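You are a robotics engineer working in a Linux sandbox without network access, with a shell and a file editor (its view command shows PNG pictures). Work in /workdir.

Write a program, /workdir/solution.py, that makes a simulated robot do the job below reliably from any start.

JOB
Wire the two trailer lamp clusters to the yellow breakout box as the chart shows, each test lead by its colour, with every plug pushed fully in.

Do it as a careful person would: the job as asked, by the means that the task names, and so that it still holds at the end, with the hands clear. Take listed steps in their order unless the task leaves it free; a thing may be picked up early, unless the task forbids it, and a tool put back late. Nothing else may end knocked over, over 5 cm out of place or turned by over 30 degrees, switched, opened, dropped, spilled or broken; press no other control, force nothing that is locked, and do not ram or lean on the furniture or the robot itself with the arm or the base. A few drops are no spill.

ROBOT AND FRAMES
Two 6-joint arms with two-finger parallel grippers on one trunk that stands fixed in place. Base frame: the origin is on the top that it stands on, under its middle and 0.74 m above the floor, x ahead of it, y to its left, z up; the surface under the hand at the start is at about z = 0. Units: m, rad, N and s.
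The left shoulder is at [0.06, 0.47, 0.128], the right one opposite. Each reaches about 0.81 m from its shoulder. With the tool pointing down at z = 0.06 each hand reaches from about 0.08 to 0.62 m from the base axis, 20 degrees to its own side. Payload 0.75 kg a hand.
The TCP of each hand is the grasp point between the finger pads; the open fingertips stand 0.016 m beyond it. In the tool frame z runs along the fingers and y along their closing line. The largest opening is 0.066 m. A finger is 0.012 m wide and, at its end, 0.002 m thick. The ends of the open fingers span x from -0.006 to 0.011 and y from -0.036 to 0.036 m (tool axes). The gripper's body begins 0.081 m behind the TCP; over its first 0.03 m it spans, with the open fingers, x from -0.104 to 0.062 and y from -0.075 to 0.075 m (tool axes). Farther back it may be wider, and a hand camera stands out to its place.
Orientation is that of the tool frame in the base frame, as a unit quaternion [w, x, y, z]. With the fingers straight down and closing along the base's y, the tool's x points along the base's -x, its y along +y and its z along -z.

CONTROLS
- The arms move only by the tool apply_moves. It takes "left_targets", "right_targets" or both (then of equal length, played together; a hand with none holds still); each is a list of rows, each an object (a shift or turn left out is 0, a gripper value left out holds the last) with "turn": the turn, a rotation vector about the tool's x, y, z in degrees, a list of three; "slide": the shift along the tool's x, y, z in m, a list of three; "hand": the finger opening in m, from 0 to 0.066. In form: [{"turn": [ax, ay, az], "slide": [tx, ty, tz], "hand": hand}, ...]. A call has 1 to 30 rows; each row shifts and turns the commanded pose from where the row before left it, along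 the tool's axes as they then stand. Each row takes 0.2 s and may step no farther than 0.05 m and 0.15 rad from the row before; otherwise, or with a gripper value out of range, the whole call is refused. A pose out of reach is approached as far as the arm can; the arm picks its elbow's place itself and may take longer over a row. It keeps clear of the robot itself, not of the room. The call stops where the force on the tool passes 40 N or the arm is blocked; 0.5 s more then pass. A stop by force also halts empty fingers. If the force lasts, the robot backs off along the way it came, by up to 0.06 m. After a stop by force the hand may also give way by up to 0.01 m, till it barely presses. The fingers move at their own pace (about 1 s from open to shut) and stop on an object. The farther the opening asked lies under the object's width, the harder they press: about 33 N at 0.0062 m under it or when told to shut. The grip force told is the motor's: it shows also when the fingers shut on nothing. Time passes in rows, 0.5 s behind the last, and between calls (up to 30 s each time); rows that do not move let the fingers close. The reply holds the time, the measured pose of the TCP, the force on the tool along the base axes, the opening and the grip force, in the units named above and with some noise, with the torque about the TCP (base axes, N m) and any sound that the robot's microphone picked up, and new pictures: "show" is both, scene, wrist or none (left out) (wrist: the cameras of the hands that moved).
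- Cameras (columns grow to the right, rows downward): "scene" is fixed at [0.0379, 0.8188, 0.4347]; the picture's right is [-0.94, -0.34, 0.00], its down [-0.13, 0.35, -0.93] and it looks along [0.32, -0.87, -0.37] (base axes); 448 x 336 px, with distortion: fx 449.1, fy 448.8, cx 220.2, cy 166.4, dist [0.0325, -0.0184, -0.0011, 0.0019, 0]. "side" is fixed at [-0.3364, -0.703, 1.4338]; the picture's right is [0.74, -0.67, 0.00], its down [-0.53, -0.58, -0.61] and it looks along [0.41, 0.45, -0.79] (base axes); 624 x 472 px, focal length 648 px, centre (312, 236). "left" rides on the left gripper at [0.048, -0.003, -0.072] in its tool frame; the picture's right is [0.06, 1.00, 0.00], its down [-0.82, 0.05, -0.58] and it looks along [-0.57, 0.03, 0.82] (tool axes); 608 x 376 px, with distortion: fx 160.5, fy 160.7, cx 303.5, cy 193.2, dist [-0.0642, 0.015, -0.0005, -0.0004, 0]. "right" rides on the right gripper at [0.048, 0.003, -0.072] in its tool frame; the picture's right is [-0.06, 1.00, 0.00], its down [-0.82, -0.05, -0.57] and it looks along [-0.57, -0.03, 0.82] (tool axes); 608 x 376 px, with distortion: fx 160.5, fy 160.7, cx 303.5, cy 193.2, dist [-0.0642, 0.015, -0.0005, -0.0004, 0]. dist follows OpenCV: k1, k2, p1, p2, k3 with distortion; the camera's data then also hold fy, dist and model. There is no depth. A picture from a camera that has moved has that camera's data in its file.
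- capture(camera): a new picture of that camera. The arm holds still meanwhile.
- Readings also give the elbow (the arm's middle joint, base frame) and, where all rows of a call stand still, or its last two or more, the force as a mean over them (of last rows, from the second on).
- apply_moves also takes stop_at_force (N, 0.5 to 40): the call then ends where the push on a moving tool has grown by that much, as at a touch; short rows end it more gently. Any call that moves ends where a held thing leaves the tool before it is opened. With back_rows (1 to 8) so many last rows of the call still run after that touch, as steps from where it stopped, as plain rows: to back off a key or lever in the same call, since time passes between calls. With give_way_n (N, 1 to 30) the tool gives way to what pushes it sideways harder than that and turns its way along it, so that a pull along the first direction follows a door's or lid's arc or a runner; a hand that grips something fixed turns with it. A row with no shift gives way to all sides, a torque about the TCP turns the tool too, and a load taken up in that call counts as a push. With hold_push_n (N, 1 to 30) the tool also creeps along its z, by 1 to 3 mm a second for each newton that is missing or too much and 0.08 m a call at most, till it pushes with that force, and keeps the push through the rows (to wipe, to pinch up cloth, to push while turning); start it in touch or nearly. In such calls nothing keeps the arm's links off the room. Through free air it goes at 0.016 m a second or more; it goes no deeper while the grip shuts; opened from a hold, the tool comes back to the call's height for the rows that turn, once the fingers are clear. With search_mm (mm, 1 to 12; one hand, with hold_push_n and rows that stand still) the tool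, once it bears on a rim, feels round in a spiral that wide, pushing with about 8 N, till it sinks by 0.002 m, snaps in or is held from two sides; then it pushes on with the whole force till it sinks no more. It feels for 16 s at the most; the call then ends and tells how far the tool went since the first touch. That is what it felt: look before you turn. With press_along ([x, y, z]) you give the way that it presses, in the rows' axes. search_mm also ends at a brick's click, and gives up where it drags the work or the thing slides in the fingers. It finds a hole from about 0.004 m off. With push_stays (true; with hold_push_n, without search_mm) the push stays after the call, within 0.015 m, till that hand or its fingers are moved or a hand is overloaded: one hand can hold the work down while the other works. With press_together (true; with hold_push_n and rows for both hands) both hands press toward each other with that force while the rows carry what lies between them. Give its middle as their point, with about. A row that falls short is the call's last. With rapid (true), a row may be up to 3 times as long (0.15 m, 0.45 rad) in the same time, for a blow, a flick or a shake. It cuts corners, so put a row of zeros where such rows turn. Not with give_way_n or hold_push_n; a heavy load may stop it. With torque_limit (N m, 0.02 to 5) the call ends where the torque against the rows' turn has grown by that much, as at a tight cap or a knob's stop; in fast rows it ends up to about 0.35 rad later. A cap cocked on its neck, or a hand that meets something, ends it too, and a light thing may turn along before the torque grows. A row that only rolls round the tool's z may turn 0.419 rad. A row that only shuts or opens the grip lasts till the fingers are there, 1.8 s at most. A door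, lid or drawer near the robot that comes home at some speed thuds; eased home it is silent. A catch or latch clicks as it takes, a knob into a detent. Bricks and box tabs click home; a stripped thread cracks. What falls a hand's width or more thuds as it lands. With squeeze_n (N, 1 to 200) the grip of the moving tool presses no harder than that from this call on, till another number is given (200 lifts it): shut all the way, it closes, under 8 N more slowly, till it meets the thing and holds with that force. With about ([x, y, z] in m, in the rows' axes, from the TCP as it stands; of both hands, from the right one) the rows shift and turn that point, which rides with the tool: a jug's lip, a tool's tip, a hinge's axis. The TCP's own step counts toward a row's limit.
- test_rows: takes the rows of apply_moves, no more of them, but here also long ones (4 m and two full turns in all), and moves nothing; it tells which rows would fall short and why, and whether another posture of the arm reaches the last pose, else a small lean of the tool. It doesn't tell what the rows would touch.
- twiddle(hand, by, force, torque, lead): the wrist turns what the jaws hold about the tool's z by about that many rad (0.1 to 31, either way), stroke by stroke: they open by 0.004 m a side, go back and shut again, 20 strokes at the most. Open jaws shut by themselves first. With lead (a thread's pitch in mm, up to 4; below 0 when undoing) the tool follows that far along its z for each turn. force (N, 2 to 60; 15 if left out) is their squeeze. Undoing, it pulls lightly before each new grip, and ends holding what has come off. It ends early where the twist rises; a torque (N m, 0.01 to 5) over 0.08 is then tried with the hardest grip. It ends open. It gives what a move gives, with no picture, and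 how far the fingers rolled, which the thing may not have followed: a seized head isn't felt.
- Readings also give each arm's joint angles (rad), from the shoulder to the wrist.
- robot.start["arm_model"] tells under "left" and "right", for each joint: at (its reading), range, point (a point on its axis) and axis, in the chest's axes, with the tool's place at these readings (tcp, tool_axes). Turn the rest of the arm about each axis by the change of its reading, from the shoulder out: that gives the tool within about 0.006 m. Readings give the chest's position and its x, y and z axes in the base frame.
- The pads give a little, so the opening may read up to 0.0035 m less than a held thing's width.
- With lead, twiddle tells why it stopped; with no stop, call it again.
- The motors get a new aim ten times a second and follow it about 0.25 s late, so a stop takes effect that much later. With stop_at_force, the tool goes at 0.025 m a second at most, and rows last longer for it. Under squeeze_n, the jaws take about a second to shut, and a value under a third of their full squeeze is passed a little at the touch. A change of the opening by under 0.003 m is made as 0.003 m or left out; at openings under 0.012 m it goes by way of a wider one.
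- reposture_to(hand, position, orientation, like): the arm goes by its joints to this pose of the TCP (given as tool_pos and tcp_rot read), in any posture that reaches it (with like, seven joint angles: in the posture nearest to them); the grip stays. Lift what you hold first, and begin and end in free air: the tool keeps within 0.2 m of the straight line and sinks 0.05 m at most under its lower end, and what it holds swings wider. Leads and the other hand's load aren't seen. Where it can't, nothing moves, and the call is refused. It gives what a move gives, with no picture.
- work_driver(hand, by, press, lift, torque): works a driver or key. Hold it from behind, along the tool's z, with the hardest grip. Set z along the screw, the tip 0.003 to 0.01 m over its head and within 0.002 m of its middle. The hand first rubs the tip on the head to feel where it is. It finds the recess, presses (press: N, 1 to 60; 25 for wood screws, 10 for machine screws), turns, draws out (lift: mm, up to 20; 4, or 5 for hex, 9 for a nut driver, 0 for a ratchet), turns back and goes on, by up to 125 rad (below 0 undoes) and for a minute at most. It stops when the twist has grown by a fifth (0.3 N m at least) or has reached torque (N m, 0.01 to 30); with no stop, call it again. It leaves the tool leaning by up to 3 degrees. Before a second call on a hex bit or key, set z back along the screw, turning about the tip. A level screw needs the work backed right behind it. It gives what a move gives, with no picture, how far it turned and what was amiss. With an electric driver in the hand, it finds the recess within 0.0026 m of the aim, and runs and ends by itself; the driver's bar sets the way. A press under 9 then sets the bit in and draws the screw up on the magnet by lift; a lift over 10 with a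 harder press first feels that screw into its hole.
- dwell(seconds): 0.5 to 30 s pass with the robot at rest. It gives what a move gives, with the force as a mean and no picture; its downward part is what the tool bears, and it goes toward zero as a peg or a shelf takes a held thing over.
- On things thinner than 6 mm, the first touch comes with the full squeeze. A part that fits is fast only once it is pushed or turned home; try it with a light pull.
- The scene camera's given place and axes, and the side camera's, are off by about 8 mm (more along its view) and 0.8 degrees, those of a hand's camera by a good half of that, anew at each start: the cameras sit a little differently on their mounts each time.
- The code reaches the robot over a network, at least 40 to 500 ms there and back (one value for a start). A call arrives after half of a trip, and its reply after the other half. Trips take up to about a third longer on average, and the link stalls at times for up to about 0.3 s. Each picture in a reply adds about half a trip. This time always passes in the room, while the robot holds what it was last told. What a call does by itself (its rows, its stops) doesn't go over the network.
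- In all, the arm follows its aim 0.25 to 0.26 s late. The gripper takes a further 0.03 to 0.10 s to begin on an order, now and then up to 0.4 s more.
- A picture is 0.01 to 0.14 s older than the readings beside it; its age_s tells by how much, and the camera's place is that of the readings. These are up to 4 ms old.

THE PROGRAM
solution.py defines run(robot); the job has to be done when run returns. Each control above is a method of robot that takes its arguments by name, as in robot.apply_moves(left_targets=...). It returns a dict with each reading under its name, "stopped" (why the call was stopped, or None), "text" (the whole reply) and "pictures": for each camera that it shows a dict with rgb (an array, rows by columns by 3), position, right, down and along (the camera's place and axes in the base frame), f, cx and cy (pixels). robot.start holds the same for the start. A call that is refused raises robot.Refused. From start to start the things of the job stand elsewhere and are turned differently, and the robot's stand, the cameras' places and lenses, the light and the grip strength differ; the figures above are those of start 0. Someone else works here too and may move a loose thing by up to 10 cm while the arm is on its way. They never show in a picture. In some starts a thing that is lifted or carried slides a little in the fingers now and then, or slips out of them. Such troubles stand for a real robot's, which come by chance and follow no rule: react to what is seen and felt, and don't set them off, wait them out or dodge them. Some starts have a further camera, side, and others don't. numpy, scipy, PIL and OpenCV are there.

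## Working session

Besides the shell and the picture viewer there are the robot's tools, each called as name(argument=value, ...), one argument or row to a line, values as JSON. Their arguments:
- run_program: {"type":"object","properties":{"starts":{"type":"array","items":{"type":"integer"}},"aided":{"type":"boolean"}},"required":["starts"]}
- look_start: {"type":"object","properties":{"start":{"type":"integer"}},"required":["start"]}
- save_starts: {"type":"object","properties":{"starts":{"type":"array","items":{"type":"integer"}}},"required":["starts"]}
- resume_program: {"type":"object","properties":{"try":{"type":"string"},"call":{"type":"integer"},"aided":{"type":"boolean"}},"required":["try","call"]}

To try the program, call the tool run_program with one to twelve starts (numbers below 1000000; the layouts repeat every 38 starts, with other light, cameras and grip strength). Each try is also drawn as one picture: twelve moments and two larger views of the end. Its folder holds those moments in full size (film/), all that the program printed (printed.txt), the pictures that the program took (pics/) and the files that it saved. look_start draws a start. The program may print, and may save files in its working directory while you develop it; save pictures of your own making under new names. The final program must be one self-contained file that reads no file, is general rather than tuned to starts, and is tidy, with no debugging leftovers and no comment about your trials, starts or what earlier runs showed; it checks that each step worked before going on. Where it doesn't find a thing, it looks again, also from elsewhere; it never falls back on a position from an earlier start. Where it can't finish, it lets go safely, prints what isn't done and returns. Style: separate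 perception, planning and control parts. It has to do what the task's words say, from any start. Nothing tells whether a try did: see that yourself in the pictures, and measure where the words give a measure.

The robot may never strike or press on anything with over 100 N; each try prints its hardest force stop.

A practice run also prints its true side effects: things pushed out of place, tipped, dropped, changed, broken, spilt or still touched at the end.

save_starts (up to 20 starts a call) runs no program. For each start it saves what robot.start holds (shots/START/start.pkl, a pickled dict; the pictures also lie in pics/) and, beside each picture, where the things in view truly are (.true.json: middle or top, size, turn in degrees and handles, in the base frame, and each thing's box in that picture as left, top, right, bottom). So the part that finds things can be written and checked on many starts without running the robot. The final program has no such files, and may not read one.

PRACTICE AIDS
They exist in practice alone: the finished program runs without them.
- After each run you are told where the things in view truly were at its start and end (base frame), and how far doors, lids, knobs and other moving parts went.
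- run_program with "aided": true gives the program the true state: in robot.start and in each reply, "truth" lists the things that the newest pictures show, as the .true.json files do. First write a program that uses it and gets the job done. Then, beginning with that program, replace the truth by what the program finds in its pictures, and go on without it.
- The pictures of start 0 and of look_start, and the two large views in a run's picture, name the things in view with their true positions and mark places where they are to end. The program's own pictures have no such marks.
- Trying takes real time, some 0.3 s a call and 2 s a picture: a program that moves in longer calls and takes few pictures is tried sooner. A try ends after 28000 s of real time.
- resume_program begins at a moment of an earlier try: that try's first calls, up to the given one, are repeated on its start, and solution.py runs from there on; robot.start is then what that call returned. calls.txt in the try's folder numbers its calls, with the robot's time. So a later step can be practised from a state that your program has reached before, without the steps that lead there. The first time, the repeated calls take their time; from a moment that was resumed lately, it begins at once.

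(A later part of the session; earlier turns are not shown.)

```bash
cd /workdir/dev; cat src/4_plugs.py
```

```text
# ======================================================================================
# Perception: the leads
# ======================================================================================

# Each colour from brightly lit to shaded, as log(R/G), log(B/G) and log(G) relative to the bench's own colour.
PALETTE = {
    "bench": [(-0.13, 0.1, 0.25), (0, 0, 0), (0.06, -0.07, -0.45), (0.12, -0.05, -1.2)],
    "black": [(-0.12, 0.2, -0.55), (-0.13, 0.25, -1.4), (0.1, 0.15, -1.9), (0.15, 0.1, -2.8)],
    "blue": [(-0.32, 0.45, -0.6), (-0.5, 0.55, -0.05), (-0.75, 0.85, -0.3), (-0.72, 1.05, -1.3), (-0.5, 0.95, -1.9), (-0.3, 0.7, -2.3)],
    "green": [(-0.45, -0.25, -0.25), (-0.7, -0.15, 0.2), (-1.2, -0.5, -0.1), (-1.15, -0.8, -0.8), (-0.6, -0.5, -1.9)],
    "yellow": [(-0.15, -0.4, 0.35), (-0.1, -0.9, 0.25), (0.1, -1.5, -0.05), (0.22, -1.65, -0.7), (0.25, -1.2, -1.4)],
    "brown": [(0.2, -0.07, -0.3), (0.42, -0.33, -0.65), (0.6, -0.62, -1.2), (0.72, -0.65, -1.9), (0.7, -0.3, -2.3)],
    "red": [(0.55, 0.18, -0.4), (1.0, 0.15, -0.95), (1.5, -0.2, -1.7), (1.8, 0, -2.4)],
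}
CODE = {name: index + 1 for index, name in enumerate(PALETTE)}
UNSEEN, BENCH = 0, CODE["bench"]

# The part of the bench on which leads are looked for.
WORK_LOW, WORK_HIGH = np.array([0.06, -0.46]), np.array([0.56, 0.58])

# How far from a plug its cord may be taken to tow it.
TOW_RANGE = (0.04, 0.13)


def nearest_colours(relative):
    """The code of the palette's nearest colour for each pixel of a picture divided by the bench's colour."""
    weights = np.float32([10, 10, 3.3])
    shades = [(CODE[name], shade) for name, line in PALETTE.items()
              for a, b in zip(line, line[1:]) for shade in np.linspace(a, b, 5)]
    codes, shades = np.uint8([code for code, _ in shades]), np.float32([shade for _, shade in shades]) * weights
    red, green, blue = np.moveaxis(np.log(relative), -1, 0)
    features = np.stack([red - green, blue - green, green], -1) * weights
    offsets = (shades * shades).sum(1) / 2
    return np.array([codes[np.argmax(row @ shades.T - offsets, 1)] for row in features])


def colour_codes(image, visible, bench_colour):
    """Colour codes of a picture, judged against the bench next to each pixel so that sheen and shadows cancel."""
    image, bench_colour = cv2.GaussianBlur(image, (0, 0), 0.5) + 8, np.float32(bench_colour) + 8
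    bare = (nearest_colours(image / bench_colour) == BENCH) * visible
    bare = cv2.erode(bare, np.ones((3, 3))).astype(np.float32)
    weight = cv2.GaussianBlur(bare, (0, 0), 9)[..., None] + 0.02
    relative = image * weight / (cv2.GaussianBlur(image * bare[..., None], (0, 0), 9) + 0.02 * bench_colour)
    codes = nearest_colours(relative)
    codes[(codes == BENCH) & (relative[..., 1] < 0.5) | (relative.max(-1) < 0.15)] = CODE["black"]
    # Rims of coloured things blur into hues of their own, and the shade beside them is dark.
    for rim, causes in (("black", ("blue", "green", "yellow", "red", "brown")), ("yellow", ("green",)), ("brown", ("yellow", "red"))):
        cause = cv2.dilate(np.isin(codes, [CODE[name] for name in causes]).astype(np.uint8), np.ones((3, 3)))
        codes[(codes == CODE[rim]) & (cause > 0)] = BENCH
    return codes


@dataclass
class Plug:
    colour: str
    frame: np.ndarray
    score: float

    @property
    def place(self):
        return self.frame[:2, 3]


def plug_parts():
    """Points whose convex hulls are a plug's body, its strain relief and the first bit of its cord."""
    angles = np.arange(8) * np.pi / 4

    def ring(x, radius):
        return np.c_[np.full(8, x), radius * np.cos(angles), radius * np.sin(angles)]

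    half = np.array([HALF_BODY, HALF_WIDTH, HALF_WIDTH])
    body = np.vstack([corners(-size, size) for size in half - (1 - np.eye(3)) * MM])
    return body, np.vstack([ring(-13, 3.3), ring(-25, 2.3)]) * MM, np.vstack([ring(-25, 1.6), ring(-34, 1.6)]) * MM


PLUG_PARTS = plug_parts()


class BenchView:
    """What a view shows of the bench and the leads on it, as colour codes."""

    def __init__(self, view, obstacles):
        self.view, self.eye = view, view.camera[:3, 3]
        visible = view.clear.copy()
        for box in obstacles:
            view.hide(visible, *box)
        points = self.grid(WORK_LOW, WORK_HIGH, MM)
        pixels = view.project(points)
        sharp = np.linalg.norm(points - self.eye, axis=-1) < min(0.4, 3.2 * self.eye[2])
        sharp &= sample(visible, pixels, cv2.INTER_NEAREST) > 0
        bare = sample(view.image, pixels[::4, ::4])[sharp[::4, ::4]]
        self.bench_colour = np.median(bare if len(bare) else view.image.reshape(-1, 3), 0)
        self.all_codes = colour_codes(view.image, visible, self.bench_colour)
        self.codes = self.all_codes * visible
        self.plan = sample(self.codes, pixels, cv2.INTER_NEAREST) * sharp

    @staticmethod
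    def grid(low, high, step):
        """Points at the height of a lying plug's axis; rows run along y and columns along x."""
        x, y = np.meshgrid(*(a + step * np.arange(round((b - a) / step) + 1) for a, b in zip(low, high)))
        return np.stack([x, y, np.full_like(x, HALF_WIDTH)], -1)

    def codes_at(self, points):
        pixels = self.view.project(points)
        return sample(self.codes, pixels.reshape(-1, pixels.shape[-2], 2), cv2.INTER_NEAREST).reshape(pixels.shape[:-1])

    def outline_template(self, frame, step, radius):
        """+1 where the camera sees a plug that lies so, -1 in a band round it; drawn in the plan's plane."""
        size = 2 * round(radius / step) + 1
        shape = np.zeros((size, size), np.uint8)
        for part in PLUG_PARTS:
            rays = apply(frame, part) - self.eye
            spots = self.eye[:2] + rays[:, :2] * (HALF_WIDTH - self.eye[2]) / rays[:, 2:]
            fill_hull(shape, (spots - frame[:2, 3]) / step + size // 2, 1)
        band = cv2.dilate(shape, cv2.getStructuringElement(cv2.MORPH_ELLIPSE, (2 * round(3 * MM / step) + 1,) * 2))
        template = 2 * shape.astype(np.float32) - band
        return template / np.abs(template).sum()

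    def match(self, colour, place, headings, step, reach):
        """The plug that best explains the picture within reach of a place, at one of these headings."""
        radius, reach = 44 * MM, round(reach / step) * step
        codes = self.codes_at(self.grid(place - radius - reach, place + radius + reach, step))
        evidence = np.select([codes == CODE[colour], codes == BENCH, codes == UNSEEN], [1, -1, 0], -0.45).astype(np.float32)
        best = None
        for angle in headings:
            template = self.outline_template(flat(*place, angle, HALF_WIDTH), step, radius)
            _, score, _, spot = cv2.minMaxLoc(cv2.matchTemplate(evidence, template, cv2.TM_CCORR))
            if best is None or score > best.score:
                best = Plug(colour, flat(*(place - reach + step * np.array(spot)), wrap(angle), HALF_WIDTH), score)
        return best

    def refine(self, plug):
        for spread, step, reach in ((12 * DEG, MM, 5 * MM), (3 * DEG, 0.5 * MM, 2 * MM)):
            plug = self.match(plug.colour, plug.place, heading(plug.frame) + np.linspace(-spread, spread, 7), step, reach)
        return plug

    def settle(self, plug):
        """The better fit of a plug and of the one that lies the other way round."""
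        reversed_plug = replace(plug, frame=plug.frame @ flat(-3 * MM, 0, np.pi))
        return max(self.refine(plug), self.refine(reversed_plug), key=lambda p: p.score)

    def plugs(self, colour, near=None, least=0.5):
        """The plugs of a colour that lie on the bench (within 0.06 m of near, if given), best match first."""
        solid = cv2.GaussianBlur((self.plan == CODE[colour]).astype(np.float32), (0, 0), 5)
        found = []
        for _ in range(12):
            _, density, _, spot = cv2.minMaxLoc(solid)
            if density < 0.5:
                break
            cv2.circle(solid, spot, 16, 0, -1)
            place = WORK_LOW + np.array(spot) * MM
            if near is not None and np.linalg.norm(place - near) > 0.06:
                continue
            plug = self.match(colour, place, np.arange(0, 360, 15) * DEG, MM, 12 * MM)
            if plug.score > least - 0.15:
                found.append(self.settle(plug))
        return distinct([plug for plug in found if plug.score > least])

    def find_again(self, plug):
        """A plug that was seen before, as it lies now, or None."""
        unmoved = self.refine(self.match(plug.colour, plug.place, [heading(plug.frame)], MM, 6 * MM))
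        found = self.plugs(plug.colour, plug.place)
        if unmoved.score > 0.36:
            found = distinct(found + [replace(unmoved, score=unmoved.score + 0.12)])
        return min(found, key=lambda p: np.linalg.norm(p.place - plug.place), default=None)

    def cord_stretches(self, plug):
        """Level poses on straight stretches of a plug's cord, within TOW_RANGE of it and heading for it."""
        points = WORK_LOW + np.argwhere(self.plan.T == CODE[plug.colour]) * MM
        stretches = []
        for point in points[::12]:
            around = points[np.linalg.norm(points - point, axis=1) < 12 * MM]
            middle = around.mean(0)
            if TOW_RANGE[0] < np.linalg.norm(plug.place - middle) < TOW_RANGE[1] and len(around) > 30:
                spreads, axes = np.linalg.eigh(np.cov(around.T))
                along = axes[:, 1] * np.sign(axes[:, 1] @ (plug.place - middle))
                if spreads[0] < (2.5 * MM) ** 2 and spreads[1] > (5.5 * MM) ** 2:
                    stretches.append(flat(*middle, np.arctan2(along[1], along[0]), HALF_WIDTH))
        return stretches

    def foreign_share(self, points, colour):
        """The share of the points (rows of them) that may lie on a lead of another colour."""
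        foreign = ~np.isin(self.codes, (UNSEEN, BENCH, CODE[colour]))
        foreign = cv2.morphologyEx(foreign.astype(np.uint8), cv2.MORPH_OPEN, np.ones((2, 2)))
        return sample(foreign, self.view.project(points), cv2.INTER_NEAREST).mean()


def distinct(plugs):
    """The best of each group of plugs that stand for the same one, best first."""
    kept = []
    for plug in sorted(plugs, key=lambda p: -p.score):
        gaps = [abs(apply(inverse(other.frame), plug.frame[:3, 3])[:2]) for other in kept if other.colour == plug.colour]
        if not any(np.all(gap < [28 * MM, 11 * MM]) for gap in gaps):
            kept.append(plug)
    return kept


# Distances outward of an edge of a held plug at which it is looked for.
EDGE_STEPS = np.arange(-11, 11.01, 0.1) * MM


def find_outline(profile, own):
    """The index at which a profile of colours passes from the plug to what lies behind it, or None."""
    share = np.convolve(own, np.ones(25) / 25)
    drop = share[:len(own)] - share[24:]
    index = 25 + np.argmax(drop[25:-25])
    if drop[index] < 0.5:
        return None
    for _ in range(2):
        window = profile[max(index - 18, 0):index + 19]
        inside, outside = window[:6].mean(0), window[-6:].mean(0)
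        share = np.clip((window - outside) @ (inside - outside) / (np.sum((inside - outside) ** 2) + 1), 0, 1)
        index = min(max(index - 18, 0) + round(share.sum() - 0.5), len(own) - 1)
    return index


def find_highlight(profile, own):
    """The index at which a profile of colours crosses a bright line on the plug, or None."""
    light = np.log(profile.mean(1) + 8)
    over_top, over_rear = light[12:-12] - light[24:], light[12:-12] - light[:-24]
    ridge = np.minimum(over_top + 0.3 * over_rear, 4 * over_rear + 0.05) * (np.convolve(own, np.ones(25) / 25, "valid") > 0.6)
    return 12 + ridge.argmax() if ridge.max() > 0.08 else None


# The front top, rear top and rear bottom edges of a plug, all in mm: where each lies, the sets of strips
# across it that are tried (clear of the pin and the cord), what it looks like, and how exactly it is found.
PLUG_EDGES = (((12.6, 0, 6.1), [(-4, -3, 3, 4)], find_outline, 0.15),
              ((-12.6, 0, 5.7), [range(-4, 5)], find_highlight, 0.2),
              ((-12.6, 0, -6.1), [(-5.2, -4.6, 4.6, 5.2), (-5.2, -4.6), (4.6, 5.2)], find_outline, 0.4))


def edge_shift(view, mask, held, corner, strip_sets, find):
    """How far outward of where its assumed pose in the tool puts it an edge of a held plug is seen.

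    Returns the outward direction in the tool's frame and the distance, or None."""
    edge = apply(held, corner)
    ray = (edge - view.arm.mount[:3, 3]) * [1, 0, 1]
    outward = np.sign(corner[2]) * np.cross(ray, held[:3, 1]) / np.linalg.norm(ray)
    for strips in strip_sets:
        points = edge + EDGE_STEPS[:, None] * outward + np.array(strips)[:, None, None] * MM * held[:3, 1]
        pixels = view.lens.project(apply(inverse(view.arm.mount), points))
        index = find(sample(view.image, pixels).mean(0), sample(mask, pixels, cv2.INTER_NEAREST).mean(0))
        if index is not None:
            return outward, EDGE_STEPS[index]
    return None


def slipped(held, ahead, above, pitch):
    """A plug's pose, shifted along its own axes and with its pin turned up."""
    return held @ pose(turn([0, -pitch, 0]), [ahead, 0, above])


def along_sight(arm, held, ahead):
    """A held plug's pose, moved so far ahead along the camera's line of sight."""
    ray = (held[:3, 3] - arm.mount[:3, 3]) * [1, 0, 1]
    return moved(held, ahead * ray / (ray @ held[:3, 0]))


def measure_hold(view, colour, held):
    """How a held plug has slipped (ahead, above, pitch) from its assumed pose in the tool, or None if that isn't seen clearly."""
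    bench = BenchView(view, [])
    mask = bench.all_codes == CODE[colour]
    if colour in ("black", "brown"):
        mask |= (bench.all_codes == CODE["black"]) | np.all(view.image < 0.45 * bench.bench_colour, -1)
    mask = cv2.morphologyEx(mask.astype(np.uint8), cv2.MORPH_CLOSE, np.ones((7, 1)))
    slip = np.zeros(3)
    for _ in range(3):
        guess, missing = slipped(held, *slip), []
        rows, values = list(np.diag(1 / np.array([5 * MM, 2 * MM, 10 * DEG]))), [0.0, 0.0, 0.0]
        for corner, strip_sets, find, spread in PLUG_EDGES:
            seen = edge_shift(view, mask, guess, np.array(corner) * MM, strip_sets, find)
            missing.append(seen is None)
            if seen:
                swing = guess[:3, :3] @ [-corner[2] * MM, 0, corner[0] * MM]
                rows.append(seen[0] @ np.c_[held[:3, [0, 2]], swing] / (spread * MM))
                values.append(seen[1] / (spread * MM) + rows[-1] @ slip)
        slip = np.linalg.lstsq(rows, values, rcond=None)[0]
    return None if any(missing[:2]) or np.linalg.norm(rows @ slip - values) > 4.2 else slip
```

```bash
cd /workdir/dev; cat src/5_arm.py src/6_plan.py
```

```text
# ======================================================================================
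# Planning: the arms' geometry
# ======================================================================================

# How far the readings may be off: six joint offsets, the tool's place and turn, height, and two joints' sag.
ERROR_SPREAD = np.r_[[0.03] * 6, [0.004] * 3, [0.015] * 3, 0.003, 0.01, 0.01]
MOVING_JOINTS = [0, 1, 3, 4, 5, 6]
WRIST_BEND = 4
JOINT_STIFFNESS = np.array([75, 250, 300, 75, 150, 50.0])
JOINT_FRICTION = np.array([2.5, 13, 8, 4, 4, 3.5]) / 1000
LEAST_SLACK = 15 * MM
ROW_SHIFT, ROW_TURN = 0.04, 0.13


def between(first, last):
    """Poses at a row's distance from each other, on the straight way from one pose to another."""
    gap = difference(last, first)
    count = int(max(np.linalg.norm(gap[:3]) / ROW_SHIFT, np.linalg.norm(gap[3:]) / ROW_TURN)) + 1
    return [moved(first, gap[:3] * share, gap[3:] * share) for share in np.arange(1, count + 1) / count]


class ArmModel:
    """An arm's kinematics, and the errors by which its readings differ from its true pose."""

    def __init__(self, start, name):
        model, chest = start["arm_model"][name], np.array(start["chest position"])
        self.rest, self.ranges = np.array(model["at"])[MOVING_JOINTS], np.array(model["range"])[MOVING_JOINTS]
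        self.points, self.axes = np.array(model["point"])[MOVING_JOINTS] + chest, np.array(model["axis"])[MOVING_JOINTS]
        self.axes = self.axes / np.linalg.norm(self.axes, axis=1)[:, None]
        self.tool = pose(Rotation.from_matrix(np.transpose(model["tool_axes"])).as_matrix(), model["tcp"] + chest)
        self.shoulder, elbow, wrist = self.points[[1, 2, 4]]
        self.wrist = apply(inverse(self.tool), wrist)
        self.span = np.linalg.norm(elbow - self.shoulder) + np.linalg.norm(wrist - elbow)
        self.errors = np.zeros(len(ERROR_SPREAD))

    def forward(self, joints):
        """The tool's pose and the Jacobian at these joint angles."""
        chain, axes, points = np.eye(4), [], []
        for axis, point, angle in zip(self.axes, self.points, joints - self.rest):
            axes.append(chain[:3, :3] @ axis)
            points.append(apply(chain, point))
            rotation = turn(axis * angle)
            chain = chain @ pose(rotation, point - rotation @ point)
        tool = chain @ self.tool
        return tool, np.vstack([np.cross(axes, tool[:3, 3] - points).T, np.transpose(axes)])

    def solve(self, goal, joints=None):
        """Joint angles that put the tool at a pose, or None."""
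        joints = self.rest if joints is None else joints
        for _ in range(40):
            tool, jacobian = self.forward(joints)
            gap = difference(goal, tool)
            if abs(gap).max() < 1e-4:
                return joints
            step = np.linalg.lstsq(jacobian, gap, rcond=None)[0]
            joints = joints + step * min(1, 0.3 / abs(step).max())
        return None

    def allows(self, joints):
        return joints is not None and np.all((self.ranges[:, 0] + 0.1 < joints) & (joints < self.ranges[:, 1] - 0.1))

    def follow(self, joints, goal):
        """The joint angles after a straight move from these to a true pose; None if a joint ends or the wrist straightens on the way."""
        for reading in between(self.forward(joints)[0], self.reading_for(goal, joints)):
            joints = self.solve(reading, joints)
            if not self.allows(joints) or joints[WRIST_BEND] < 0.2:
                return None
        return joints

    def slack(self, reading):
        """By how much the arm could reach farther than this reading; negative if it cannot get there."""
        slack = self.span - np.linalg.norm(apply(reading, self.wrist) - self.shoulder)
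        if slack < 0:
            return slack
        return slack if self.allows(self.solve(reading)) else -0.1

    def reaches(self, goal, slack=LEAST_SLACK):
        """Whether the tool can truly take this pose with so much slack, and with the wrist bent enough to steer it."""
        if self.slack(goal) < 0 or abs(self.solve(goal)[WRIST_BEND]) < 0.25:
            return False
        return self.slack(self.reading_for(goal, self.rest)) > slack

    def within_reach(self, reading):
        """The reading, drawn toward the shoulder if it is too far out."""
        inward = (self.shoulder - reading[:3, 3]) * [1, 1, 0]
        for distance in np.arange(0, 0.15, 0.005):
            drawn = moved(reading, inward * distance / np.linalg.norm(inward))
            if self.slack(drawn) > 0.8 * LEAST_SLACK:
                return drawn
        return reading

    def sensitivity(self, joints, reading):
        """How each of the errors shifts and turns the tool."""
        jacobian = self.forward(joints)[1]
        result = np.zeros((6, len(ERROR_SPREAD)))
        result[:, :6], result[:3, 6:9], result[3:, 9:12], result[2, 12] = jacobian, reading[:3, :3], reading[:3, :3], 1
        for column, joint in ((13, 1), (14, 2)):
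            lever = (jacobian[:3, joint] + np.cross(jacobian[3:, joint], -0.12 * reading[:3, 2]))[2]
            result[:, column] = jacobian[:, joint] * lever / 0.4
        return result

    def corrected(self, reading, sensitivity):
        """The tool's true pose at a reading."""
        error = sensitivity @ self.errors
        return moved(reading, error[:3], error[3:])

    def reading_for(self, goal, joints):
        """The reading at which the tool truly has this pose."""
        reading = goal
        for _ in range(2):
            solved = self.solve(reading, joints)
            joints = joints if solved is None else solved
            error = self.sensitivity(joints, reading) @ self.errors
            reading = moved(goal, -error[:3], -error[3:])
        return reading

    def give(self, joints, force, lever):
        """The angles by which the joints' aims must lead them so that the tool exerts a force at a lever."""
        return self.forward(joints)[1].T @ np.r_[force, np.cross(lever, force)] / JOINT_STIFFNESS

    def drag(self, joints, shift, spin=(0, 0, 0)):
        """The angles by which the joints' aims must lead them to overcome their friction in such a motion of the tool."""
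        return JOINT_FRICTION * np.tanh(np.linalg.solve(self.forward(joints)[1], np.r_[shift, spin]) / 0.004)


# ======================================================================================
# Planning: grips, and which plug goes where next
# ======================================================================================

NARROW_OPEN = 24 * MM
CORD_LENGTH = 0.38
HEEL_HEIGHT = 3 * MM
HOVER = 60 * MM

# How far the pin of a dangling lead hangs below the TCP, and the heights at which it is clear of the bench and just lies on it.
HANGING = 0.46
ALOFT, PAID_OUT = HANGING + 0.07, HANGING - 0.12

# The two rolls about its pin, toward the arm's own side, between which a plug is wriggled in; the first is the approach's.
WRIGGLES = np.array([(0, 24), (0, -24), (10, 32), (18, 38)]) * DEG

# Beyond these leans at a socket, the gripper would come too near the lamps' lenses or the bench.
SEATING_TILTS = (22 * DEG, 50 * DEG)


def gripper_points(opening):
    """Points on the outside of the fingers, their rail and the bracket above it (tool frame)."""
    fingers = [(16, 0, 10, 2.5), (-3, -7, 14, 11.5), (-22, -14, 18, 20.5), (-40, -21, 22, 29.5), (-60, -28, 28, 35.5)]
    body = [(-66, -26, 26, 75), (-95, -26, 26, 75), (-81, -42, 62, 22), (-95, -104, -70, 24), (-130, -104, -70, 24)]
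    sections = [(z, x0, x1, half + opening / MM / 2) for z, x0, x1, half in fingers] + body
    return np.array([(x, y, z) for z, x0, x1, half in sections
                     for x in np.linspace(x0, x1, 3) for y in np.linspace(-half, half, 5)]) * MM


@dataclass(frozen=True)
class Grip:
    """How the fingers take a plug by its sides: leaning forward, turned from its axis, and how far behind its middle."""

    tilt: float
    twist: float
    back: float

    def on(self, plug_frame):
        """The tool's pose for a plug that lies so."""
        rotation = tilted(self.tilt, self.twist)
        heel = turn([0, 0, self.twist]) @ [-5 * MM, 0, HEEL_HEIGHT - HALF_WIDTH] - [self.back, 0, min(0.05 * self.back, 3 * MM)]
        return plug_frame @ pose(rotation, heel - rotation @ FINGER_HEEL)

    @property
    def tows(self):
        return self.back > TOW_RANGE[0]

    @property
    def opening(self):
        return NARROW_OPEN + 20 * MM * abs(np.sin(self.twist)) + 8 * MM * self.tows

    @property
    def shut(self):
        """The grip once the closing fingers have turned the plug in line with them."""
        return replace(self, twist=np.pi * round(self.twist / np.pi))


def list_grips(tilts, twists, backs):
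    return [Grip(tilt * DEG, twist * DEG, back * MM) for back, twist, tilt in product(backs, twists, tilts)]


SEATING_GRIPS = list_grips((30, 38), (0, 20, -20, 40, -40), (0,))
SHIFTING_GRIPS = list_grips((30, 15, 45, 0), (0, 20, -20, 40, -40, 180, 150, -150), (0, 18))


def backed(tool, distance):
    """A tool pose drawn back along its fingers."""
    return moved(tool, -distance * tool[:3, 2])


def aloft(arm, place, height=ALOFT, tilt=90, yaws=(-15, -30, -45)):
    """The poses over a place that the arm reaches, with the fingers at a tilt and at these yaws (degrees)."""
    goals = (pose(tilted(tilt * DEG, yaw * DEG * arm.side), [*place, height]) for yaw in yaws)
    return (goal for goal in goals if arm.model.reaches(goal, 2 * LEAST_SLACK))


def way_aloft(arm, front):
    """Poses that take a plug up from the bench, forward and pin first, so that a cord across its lead slides off behind it.

    Lifted level and backward, the plug would hook that cord."""
    x, y = arm.tool[:2, 3]
    ahead, level = min(x + 0.07, front - 0.06), (0, -20, -40)
    way = [backed(arm.tool, 0.04)]
    joints = arm.model.follow(arm.joints, way[0])
    joints = arm.joints if joints is None else joints
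    for place, *stage in (((x + 2 * ahead) / 3, 0.11, 55, level), (ahead, 0.18, 80, level), (ahead, 0.27, 90, level), (x,)):
        for goal in (goal for inward in (0, 0.04, 0.08) for goal in aloft(arm, [place, y - inward * arm.side], *stage)):
            after = arm.model.follow(joints, goal)
            if after is not None:
                way, joints = way + [goal], after
                break
    return way


def over_landing(arm, spot):
    """The pose from which the plug that dangles from an arm's lead comes down on a spot, or None."""
    return next(aloft(arm, apply(spot, PIN_TIP + [10 * MM, 0, 0])[:2]), None)


def rolled(plug_frame, roll):
    """A plug's pose rolled about its pin; a positive roll leans the hand to the left."""
    return plug_frame @ pose(turn([-roll, 0, 0]))


def clearance(points, boxes):
    """The least distance of any of the points from any of the boxes (frame, low, high)."""
    gaps = [1.0]
    for frame, low, high in boxes:
        local = apply(inverse(frame), points)
        gaps.append(np.linalg.norm(np.maximum(0, np.maximum(low - local, local - high)), axis=-1).min())
    return min(gaps)


def cord_path(first, second):
    """Roughly where a lead's cord lies between its plugs' poses, seen from above."""
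    ends = [apply(frame, [-25 * MM, 0, 0])[:2] for frame in (first, second)]
    t = np.linspace(0, 1, 60)[:, None]
    for handle in np.arange(0.02, 0.3, 0.01):
        path = (ends[0] * (1 - t) ** 3 + 3 * (ends[0] - handle * first[:2, 0]) * (1 - t) ** 2 * t
                + 3 * (ends[1] - handle * second[:2, 0]) * (1 - t) * t ** 2 + ends[1] * t ** 3)
        if np.linalg.norm(np.diff(path, axis=0), axis=1).sum() > CORD_LENGTH - 0.02:
            break
    return path


def in_shadow(seat, place):
    """Whether a plug at this place on the bench would lie beneath one that is seated so."""
    x, y, _ = apply(inverse(seat), [*place, 0])
    return x > -50 * MM and abs(y) < 22 * MM


@dataclass
class Step:
    """Pick a plug up with an arm and seat it in a socket, wriggling between rolls, or lay it at a spot on its way there.

    The mate is the pose of the lead's other plug. If the lead is to be lifted clear first, it is where that plug is to land."""

    plug: Plug
    socket: tuple
    mate: np.ndarray
    arm: object = None
    grip: Grip = None
    rolls: np.ndarray = None
    spot: np.ndarray = None
    lift_clear: bool = False
    cost: float = 0.0


class Scene:
    """What is known of the units, the seated plugs and the loose ones, and of the steps that failed."""

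    def __init__(self, shoulders):
        self.units, self.shoulders = make_units(), np.array(shoulders)[:, :2]
        self.seated, self.topmost = set(), None
        self.plugs, self.benches, self.failures = [], [], []

    @property
    def front(self):
        """The x of the nearest unit's face."""
        return min(unit.frame[0, 3] for unit in self.units.values())

    def seat(self, socket):
        return self.units[socket[0]].seat(socket[1])

    def open_sockets(self, colour):
        return [socket for socket in CHART[colour] if socket not in self.seated]

    def may_be_buried(self, colour):
        """Whether a lead is still loose and may lie under others."""
        return colour != self.topmost and len(self.open_sockets(colour)) == 2

    def obstacles(self, margin=0.0, without=None):
        """Boxes (frame, low, high) round the units and the seated plugs."""
        boxes = [(unit.frame, unit.low, unit.high) for name, unit in self.units.items() if name != without]
        boxes += [(self.seat(socket), np.array([-25, -7, -7]) * MM, np.array([13, 7, 7]) * MM) for socket in self.seated]
        return [(frame, low - margin, high + margin) for frame, low, high in boxes]

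    def failed_grips(self, plug):
        """The grips of the steps that failed with this plug where it lies now."""
        return [step.grip for step in self.failures if step.plug.colour == plug.colour
                and (step.grip.tows or np.linalg.norm(step.plug.place - plug.place) < 33 * MM)]

    def trust(self, plug):
        """A plug's score, lowered where it was tried in vain, and by the arms' feet and beyond the lamps, where other things stand."""
        aside = not self.units["right"].frame[1, 3] - 0.135 < plug.place[1] < self.units["left"].frame[1, 3] + 0.2
        aside |= np.linalg.norm(self.shoulders - plug.place, axis=1).min() < 0.14
        return plug.score - 0.2 * aside - min(0.03 * len(self.failed_grips(plug)), 0.2) * (plug.score < 0.7)

    def take_in(self, found):
        """Keeps the likeliest of the plugs found, as many of each colour as are still loose."""
        self.plugs = []
        for colour in CHART:
            likely = [plug for plug in distinct([p for p in found if p.colour == colour]) if self.trust(plug) > 0.47]
            self.plugs += sorted(likely, key=self.trust, reverse=True)[:len(self.open_sockets(colour))]

    def busy_share(self, points, colour):
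        """The share of the points (rows of them) at which the nearest view shows neither bench nor this colour."""
        middle = points.reshape(-1, 3).mean(0)
        codes = np.full(points.shape[:-1], UNSEEN)
        for bench in sorted(self.benches, key=lambda b: np.linalg.norm(b.eye[:2] - middle[:2])):
            codes = np.where(codes == UNSEEN, bench.codes_at(points), codes)
            if np.all(codes != UNSEEN):
                break
        return np.mean(np.where(codes == UNSEEN, 0.1, (codes != BENCH) & (codes != CODE[colour])))

    def clutter(self, plug):
        """How much of the room that the fingers need at a plug is taken by other leads."""
        return self.busy_share(apply(plug.frame, patch(range(-18, 15), range(-14, 15), 6)), plug.colour)


class Planner:
    def __init__(self, scene, arms):
        self.scene, self.arms = scene, arms

    def nearest_arms(self, frame):
        return sorted(self.arms, key=lambda arm: np.linalg.norm(arm.model.shoulder - frame[:3, 3]))

    def can_grip(self, arm, plug_frame, grip, slack=LEAST_SLACK):
        tool, outline = grip.on(plug_frame), gripper_points(grip.opening)
        if abs(wrap(heading(plug_frame) + grip.twist)) > 105 * DEG:
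            return False
        points = np.vstack([apply(backed(tool, back), outline) for back in (0, 0.02, 0.04, HOVER)])
        if clearance(points, self.scene.obstacles()) < 3 * MM:
            return False
        return arm.model.reaches(tool, slack) and arm.model.reaches(backed(tool, HOVER), slack)

    def can_wriggle(self, arm, socket, grip, rolls):
        outline, others = gripper_points(2 * HALF_WIDTH), self.scene.obstacles(without=socket[0])
        tools = [grip.shut.on(rolled(self.scene.seat(socket), roll)) for roll in rolls]
        return all(arm.model.reaches(tool, 22 * MM) and clearance(apply(tool, outline), others) > 2 * MM for tool in tools)

    def rolls_for(self, arm, socket, grip):
        """The rolls between which an arm can wriggle a plug into a socket, or None."""
        return next((rolls for rolls in WRIGGLES * arm.side if self.can_wriggle(arm, socket, grip, rolls)), None)

    def pitch_left(self, step, pitch):
        """How much of a plug's pitch in the fingers is left at its socket, once they lean against it as far as they can."""
        for tilt in np.clip(step.grip.tilt - pitch * np.array([1, 0.7, 0.4]), *SEATING_TILTS):
            if self.can_wriggle(step.arm, step.socket, replace(step.grip, tilt=tilt), step.rolls):
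                return pitch + tilt - step.grip.tilt
        return pitch

    def untried(self, grips, plug):
        """The grips, with those that failed on this plug put last."""
        return sorted(grips, key=self.scene.failed_grips(plug).count)

    @staticmethod
    def strain(goal, mate):
        """The cost of dragging a lead's other plug along."""
        return 0.0 if mate is None else 25 * max(0.0, np.linalg.norm((goal - mate)[:2, 3]) - 0.27)

    def hindrance(self, wired, loose):
        """The cost of wiring one lead before another, whose plugs its cord would then lie over or enclose."""
        path = cord_path(*(self.scene.seat(socket) for socket in CHART[wired]))
        costs = []
        for plug in (plug for plug in self.scene.plugs if plug.colour == loose):
            crossed = np.clip(2 - np.linalg.norm(path - plug.place, axis=1).min() / 0.018, 0, 1)
            enclosed = cv2.pointPolygonTest(path.astype(np.float32), tuple(plug.place), False) > 0
            costs.append(max(crossed, 0.5 * enclosed))
        return 3 * min(costs, default=0) + 0.5 * sum(costs)

    def head_starts(self):
        """For each lead that is not begun, the cost of taking it next rather than following the best order."""
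        colours = [colour for colour in CHART if len(self.scene.open_sockets(colour)) == 2]
        hindrances = {pair: self.hindrance(*pair) for pair in permutations(colours, 2)}
        totals = {order: sum(hindrances[pair] for pair in combinations(order, 2)) for order in permutations(colours)}
        return {colour: min(total for order, total in totals.items() if order[0] == colour) - min(totals.values()) for colour in colours}

    def seating(self, task):
        """The step that seats a plug at once, if one arm reaches both it and the socket."""
        plug, seat = task.plug, self.scene.seat(task.socket)
        for grip, arm in product(self.untried(SEATING_GRIPS, plug), self.nearest_arms(seat)):
            rolls = self.rolls_for(arm, task.socket, grip) if self.can_grip(arm, plug.frame, grip) else None
            if rolls is not None:
                buried = sum(in_shadow(seat, other.place) for other in self.scene.plugs if other is not plug)
                cost = self.strain(seat, task.mate) + 6 * buried + abs(grip.twist) + abs(rolls[0])
                return replace(task, arm=arm, grip=grip, rolls=rolls, cost=cost)
        return None

    def spots(self, step, yaw, near):
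        """Places (cost, pose) to lay a plug, best first: free of other leads, not under a shoulder, and with their y close to near."""
        front, middle = self.scene.front, self.scene.units["box"].frame[1, 3]
        zone = np.vstack([patch(range(-44, 33, 2), range(-20, 21, 2), z) for z in (0, 18)])
        spots = []
        for x, y in product(front - np.arange(0.085, 0.25, 0.015), middle + np.arange(-0.32, 0.33, 0.01)):
            spot = flat(x, y, yaw, HALF_WIDTH)
            cost = 25 * self.scene.busy_share(apply(spot, zone), step.plug.colour) + 5 * abs(x - front + 0.11) + 5 * abs(y - near)
            cost += 40 * max(0.0, 0.31 - np.linalg.norm(self.scene.shoulders - [x, y], axis=1).min())
            if step.mate is not None:
                cost += 2 * self.strain(spot, step.mate) + 3 * np.clip(2 - abs(y - step.mate[1, 3]) / 0.045, 0, 1)
            spots.append((cost, spot))
        return sorted(spots, key=lambda spot: spot[0])

    def seaters(self, socket):
        """The arms and grips with which a plug that lies straight can be seated in a socket."""
        return [(arm, grip) for arm in self.arms for grip in SEATING_GRIPS[:2] if self.rolls_for(arm, socket, grip) is not None]

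    @staticmethod
    def handy(spot, seaters):
        """Whether a plug can be seated from a spot, even if its cord turns it somewhat."""
        turned = [spot @ flat(0, 0, change) for change in (-30 * DEG, 30 * DEG)]
        return any(all(arm.model.reaches(grip.on(frame)) for frame in turned) for arm, grip in seaters)

    def free_spot(self, step, near):
        """The cost and pose of the best handy spot at which a step's arm can lay its plug, or None."""
        seaters = self.seaters(step.socket)
        yaw = np.sign(heading(step.plug.frame)) * 80 * DEG if step.grip.shut.twist else 0.0
        for cost, spot in self.spots(step, yaw, near):
            elsewhere = np.linalg.norm(spot[:2, 3] - step.plug.place) > 0.03 or step.lift_clear
            if elsewhere and self.can_grip(step.arm, spot, step.grip.shut, 25 * MM) and self.handy(spot, seaters):
                return cost, spot
        return None

    def with_landing(self, step):
        """The step, such that it first lifts the lead clear and lands the other plug on the best free spot."""
        socket = next(socket for socket in CHART[step.plug.colour] if socket != step.socket)
        tail = Step(step.plug, socket, self.scene.seat(step.socket) if step.spot is None else step.spot)
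        seaters, best = self.seaters(socket), replace(step, cost=np.inf)
        for cost, spot in self.spots(tail, 0.0, self.scene.seat(socket)[1, 3]):
            if step.cost + cost >= best.cost:
                break
            if over_landing(step.arm, spot) is not None:
                cost += step.cost + 1.5 * (not self.handy(spot, seaters))
                best = min(best, replace(step, mate=spot, lift_clear=True, cost=cost), key=lambda step: step.cost)
        return best

    def shifting(self, task, grips=SHIFTING_GRIPS):
        """The step that lays a plug on a free spot on its way to its socket."""
        grips = product(self.untried(grips, task.plug), self.nearest_arms(task.plug.frame))
        grip, arm = next(((grip, arm) for grip, arm in grips if self.can_grip(arm, task.plug.frame, grip)), (None, None))
        step = replace(task, arm=arm, grip=grip)
        found = grip and self.free_spot(step, self.scene.seat(task.socket)[1, 3])
        return found and replace(step, spot=found[1], cost=3 + found[0])

    def towing(self, task):
        """The step that shifts a plug by its cord. It is planned for a stand-in that lies in line with the cord."""
        scene, plug, options = self.scene, task.plug, []
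        for bench in scene.benches:
            for stretch in bench.cord_stretches(plug):
                back = np.ceil(np.linalg.norm(stretch[:2, 3] - plug.place) / 0.01) * 0.01
                tried = sum(np.isclose(grip.back, back) for grip in scene.failed_grips(plug))
                slant = np.linalg.norm(stretch[:2, 3] - bench.eye[:2]) / bench.eye[2]
                cost = back + 0.3 * scene.clutter(replace(plug, frame=stretch)) + 0.03 * tried + 0.03 * slant
                options.append((cost, replace(plug, frame=stretch @ flat(back, 0)), back))
        steps = (self.shifting(replace(task, plug=stand_in), list_grips((30, 15), (0, 30, -30, 180), [back / MM]))
                 for _, stand_in, back in sorted(options, key=lambda option: option[0])[:40])
        return next(filter(None, steps), None)

    def steps_for(self, colour):
        """The possible next steps with a lead. A plug is seated, else shifted, else towed; the next way is tried after two failures."""
        scene = self.scene
        plugs = [plug for plug in scene.plugs if plug.colour == colour]
        ends = [scene.seat(socket) for socket in CHART[colour] if socket in scene.seated]
        plans = [self.seating, self.shifting, self.towing]
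        failures = min((len(scene.failed_grips(plug)) for plug in plugs), default=0)
        plans.insert(0, plans.pop(failures % 5 // 2))
        for plan in plans:
            steps = []
            for plug, socket in product(plugs, scene.open_sockets(colour)):
                mates = [] if scene.may_be_buried(colour) else ends + [other.frame for other in plugs if other is not plug]
                step = plan(Step(plug, socket, next(iter(mates), None)))
                if step:
                    step.cost += 20 * scene.clutter(plug) + 2 * len(scene.failed_grips(plug))
                    steps.append(step)
            if steps:
                break
        return steps

    def next_step(self):
        """The cheapest step. A lead that is begun is finished first, before other cords come to lie on it."""
        steps, head_starts = [], self.head_starts()
        for colour in CHART:
            for step in self.steps_for(colour):
                step.cost += head_starts[colour] if self.scene.may_be_buried(colour) else -20
                steps.append(step)
        best = min(steps, key=lambda step: step.cost, default=None)
        if best and self.scene.may_be_buried(best.plug.colour):
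            rivals = [step for step in steps if step.plug.colour == best.plug.colour and step.cost < best.cost + 2]
            best = min(map(self.with_landing, rivals), key=lambda step: step.cost)
        return best

    def clear_grip(self, step, bench):
        """A step's grip or, if another cord is in the fingers' way as seen from just over the plug, one on the cord behind it."""
        plug = step.plug

        def cost(grip):
            tool = grip.on(plug.frame)
            level = flat(*apply(tool, FINGER_HEEL)[:2], heading(plug.frame) + grip.twist)
            footprint = apply(level, patch(range(-3, 14), range(-12, 13), 0))
            shaft = np.vstack([footprint + z * MM * tool[:3, 2] / tool[2, 2] for z in range(3, 31, 3)])
            return bench.foreign_share(shaft, plug.colour) + 0.05 * (grip.back > step.grip.back) + 0.6 * grip.back

        grips = [replace(step.grip, back=back * MM) for back in (18, 26, 32) if back * MM > step.grip.back]
        grips = [step.grip] + [grip for grip in grips if self.can_grip(step.arm, plug.frame, grip, 0.8 * LEAST_SLACK)]
        note("shaft", [cost(grip) for grip in grips])
        return min(grips, key=cost)
```

```bash
cd /workdir/dev; cat src/7_control.py
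```

```text
# ======================================================================================
# Control
# ======================================================================================

# What the microphone picks up when a plug goes home, and when one is pulled out.
SEATED_SOUND, PULLED_SOUND = "snap", "pop"


class Mishap(Exception):
    """A step did not work out."""


class Snag(Mishap):
    """A cord holds the arm back."""


class Arm:
    """An arm's latest state. Readings and commands are in the motors' terms; tool is the true pose."""

    def __init__(self, start, name):
        self.name, self.side = name, 1 if name == "left" else -1
        picture = start["pictures"][name]
        self.model, self.lens = ArmModel(start, name), Lens(picture)
        self.update(start)
        axes = Rotation.from_matrix(np.transpose([picture["right"], picture["down"], picture["along"]]))
        self.mount = inverse(self.reading) @ pose(axes.as_matrix(), picture["position"])
        self.command, self.adrift, self.view = self.reading, True, None

    def update(self, reply):
        rotation = Rotation.from_quat(np.roll(reply[self.name + "_tcp_rot"], -1))
        self.reading = pose(rotation.as_matrix(), reply[self.name + "_tool_pos"])
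        self.joints = np.array(reply[self.name + "_joint angles"])[MOVING_JOINTS]
        self.opening, self.force = reply[self.name + "_gripper_width"], reply[self.name + "_force"]

    @property
    def tool(self):
        return self.model.corrected(self.reading, self.model.sensitivity(self.joints, self.reading))

    @property
    def held_back(self):
        """Whether the tool trails its command, or is pulled at, by more than friction and weight account for."""
        lag, friction = difference(self.command, self.reading), 20 + 18 * np.exp(-max(self.model.slack(self.reading), 0) / 0.075)
        sag = max(34 * MM, 0.073 * np.linalg.norm((self.reading[:3, 3] - self.model.shoulder)[:2]))
        trails = np.linalg.norm(lag[:2]) > (19 + 25 * max(self.reading[2, 3] - 0.15, 0)) * MM or lag[2] > sag
        return trails or np.linalg.norm(lag[3:]) > 6 * DEG or np.linalg.norm(self.force) > friction

    def lead(self, point):
        """By how much the command is ahead of the reading, at a point of the tool."""
        return apply(self.command, point) - apply(self.reading, point)

    def way_through(self, goals):
        """Commands, a row apart and all within reach, that take the tool through these true poses."""
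        way = [self.command]
        for goal in goals:
            last = self.model.within_reach(self.model.reading_for(goal, self.joints))
            way += [self.model.within_reach(command) for command in between(way[-1], last)]
        return way[1:]

    def rows_through(self, commands):
        """Rows that take the command in straight lines through these poses."""
        rows = []
        for goal in commands:
            for command in between(self.command, goal):
                shift, spin = difference(command, self.command).reshape(2, 3) @ self.command[:3, :3]
                rows.append({"slide": shift.tolist(), "turn": (spin / DEG).tolist()})
                self.command = command
        return rows


class Rig:
    """Moves the arms and keeps their state."""

    def __init__(self, robot):
        self.robot = robot
        self.arms = [Arm(robot.start, name) for name in ("left", "right")]
        self.heard = set()

    def call(self, control, moving, **arguments):
        """Makes a call and takes in its reply. If it ends early, the moving arms' commands are no longer known exactly."""
        try:
            reply = control(**arguments)
        except self.robot.Refused as refusal:
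            trouble = f"a move was refused: {refusal}"
        else:
            trouble = reply["stopped"] or "out of reach" in reply["text"] and "a pose was out of reach"
            self.heard |= {sound for sound in (SEATED_SOUND, PULLED_SOUND) if sound in str(reply.get("heard"))}
            for arm in self.arms:
                arm.update(reply)
                if arm.name in reply.get("pictures", {}):
                    arm.view = View(arm, reply["pictures"][arm.name]["rgb"])
        if trouble:
            for arm in moving:
                arm.command, arm.adrift = arm.reading, True
            raise Mishap(trouble)

    def anchor(self, arm, goal):
        """Goes to a pose by the joints, which ties the command to a known pose."""
        arm.command = arm.model.within_reach(arm.model.reading_for(goal, arm.joints))
        orientation = np.roll(Rotation.from_matrix(arm.command[:3, :3]).as_quat(), 1)
        self.call(self.robot.reposture_to, [arm], hand=arm.name, position=arm.command[:3, 3].tolist(),
                  orientation=orientation.tolist(), like=list(self.robot.start[arm.name + "_joint angles"]))
        arm.adrift = False

    def drive(self, commands, opening=None, look=False):
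        """Takes each arm's command through its poses; opening is given to all of them at the start."""
        rows = {arm: arm.rows_through(way) or [{}] for arm, way in commands.items()}
        length = max(len(each) for each in rows.values())
        if look and length > 1:
            length += 1
        for each in rows.values():
            each.extend({} for _ in range(length - len(each)))
            if opening is not None:
                each[0]["hand"] = float(opening)
        for first in range(0, length, 30):
            targets = {arm.name + "_targets": each[first:first + 30] for arm, each in rows.items()}
            self.call(self.robot.apply_moves, rows, show="wrist" if look and first + 30 >= length else "none", **targets)

    def move(self, goals, **options):
        """Takes each arm's tool through true poses, to within the joints' friction."""
        self.drive({arm: arm.way_through(poses) for arm, poses in goals.items()}, **options)

    def carry(self, arm, goals, look=False):
        """Moves like that in short stages, and ends where a cord holds the arm back."""
        way, stage = arm.way_through(goals), []
        for command in way:
            stage.append(command)
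            if command is way[-1] or np.linalg.norm((command - arm.command)[:3, 3]) > 0.025:
                self.drive({arm: stage}, look=look and command is way[-1])
                stage = []
                if arm.held_back:
                    note("snag", difference(arm.command, arm.reading) / MM, arm.force, arm.reading[:3, 3])
                    raise Snag("a cord is caught")

    def glide(self, arm, goal):
        """Moves so gently that a dangling lead hardly swings."""
        shift, spin = difference(arm.way_through([goal])[-1], arm.command).reshape(2, 3)
        shares = (1 - np.cos(np.linspace(0, np.pi, 20)[1:])) / 2
        self.drive({arm: [moved(arm.command, share * shift, share * spin) for share in shares]})

    def steer(self, arm, point, places, rotation=None, look=False):
        """Takes a point of the tool through places, making up at each for what it missed the one before by.

        The joints' friction stays the same only while they keep moving one way, so the tool must already
        have come along this line. The first step also makes up for what it misses a rotation by."""
        for place in places:
            tool = arm.tool
            goal = tool[:3, :3] if rotation is None else rotation
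            gap, rotation = difference(pose(goal, place - goal @ point), tool), None
            self.drive({arm: [moved(arm.command, gap[:3], gap[3:])]}, look=look and place is places[-1])

    def rest(self, seconds):
        self.call(self.robot.dwell, [], seconds=seconds)

    def set_opening(self, arm, opening):
        self.drive({arm: []}, opening=opening)


class Push:
    """Presses a point of the tool along a direction with a chosen force, by leading the soft joints that far.

    The tool must have come along that direction; pressed is how far its command has gone on since it touched."""

    def __init__(self, rig, arm, point, direction, pressed):
        self.rig, self.arm, self.point, self.direction = rig, arm, point, direction
        self.rotation, self.start, self.roll = arm.tool[:3, :3], apply(arm.tool, point), 0.0
        lead = np.linalg.solve(arm.model.forward(arm.joints)[1], difference(moved(arm.command, -pressed * direction), arm.reading))
        self.sag = lead - arm.model.drag(arm.joints, 0.02 * direction)

    @property
    def advance(self):
        return (apply(self.arm.tool, self.point) - self.start) @ self.direction

    def joints_at(self, roll):
        """The joint angles that put the point where it has got to, at a roll, and the point's lever there."""
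        rotation = turn(-roll * self.direction) @ self.rotation
        goal = pose(rotation, self.start + self.advance * self.direction - rotation @ self.point)
        joints = self.arm.model.solve(self.arm.model.reading_for(goal, self.arm.joints), self.arm.joints)
        if joints is None:
            raise Mishap("the socket is out of reach")
        return joints, rotation @ self.point

    def press(self, force, roll):
        """Presses from where the point has got to, while the tool rolls about the line of the push to a new angle."""
        model, commands, spin = self.arm.model, [], (self.roll - roll) * self.direction
        for angle in np.linspace(self.roll, roll, int(np.ceil(abs(roll - self.roll) / (0.85 * ROW_TURN))) + 1):
            joints, lever = self.joints_at(angle)
            shift = np.cross(lever, spin) if roll != self.roll else 0.02 * np.sign(force) * self.direction
            lead = self.sag + model.drag(joints, shift, spin) + model.give(joints, force * self.direction, lever)
            commands.append(model.forward(joints + lead)[0])
        self.roll = roll
        self.rig.drive({self.arm: commands})
```

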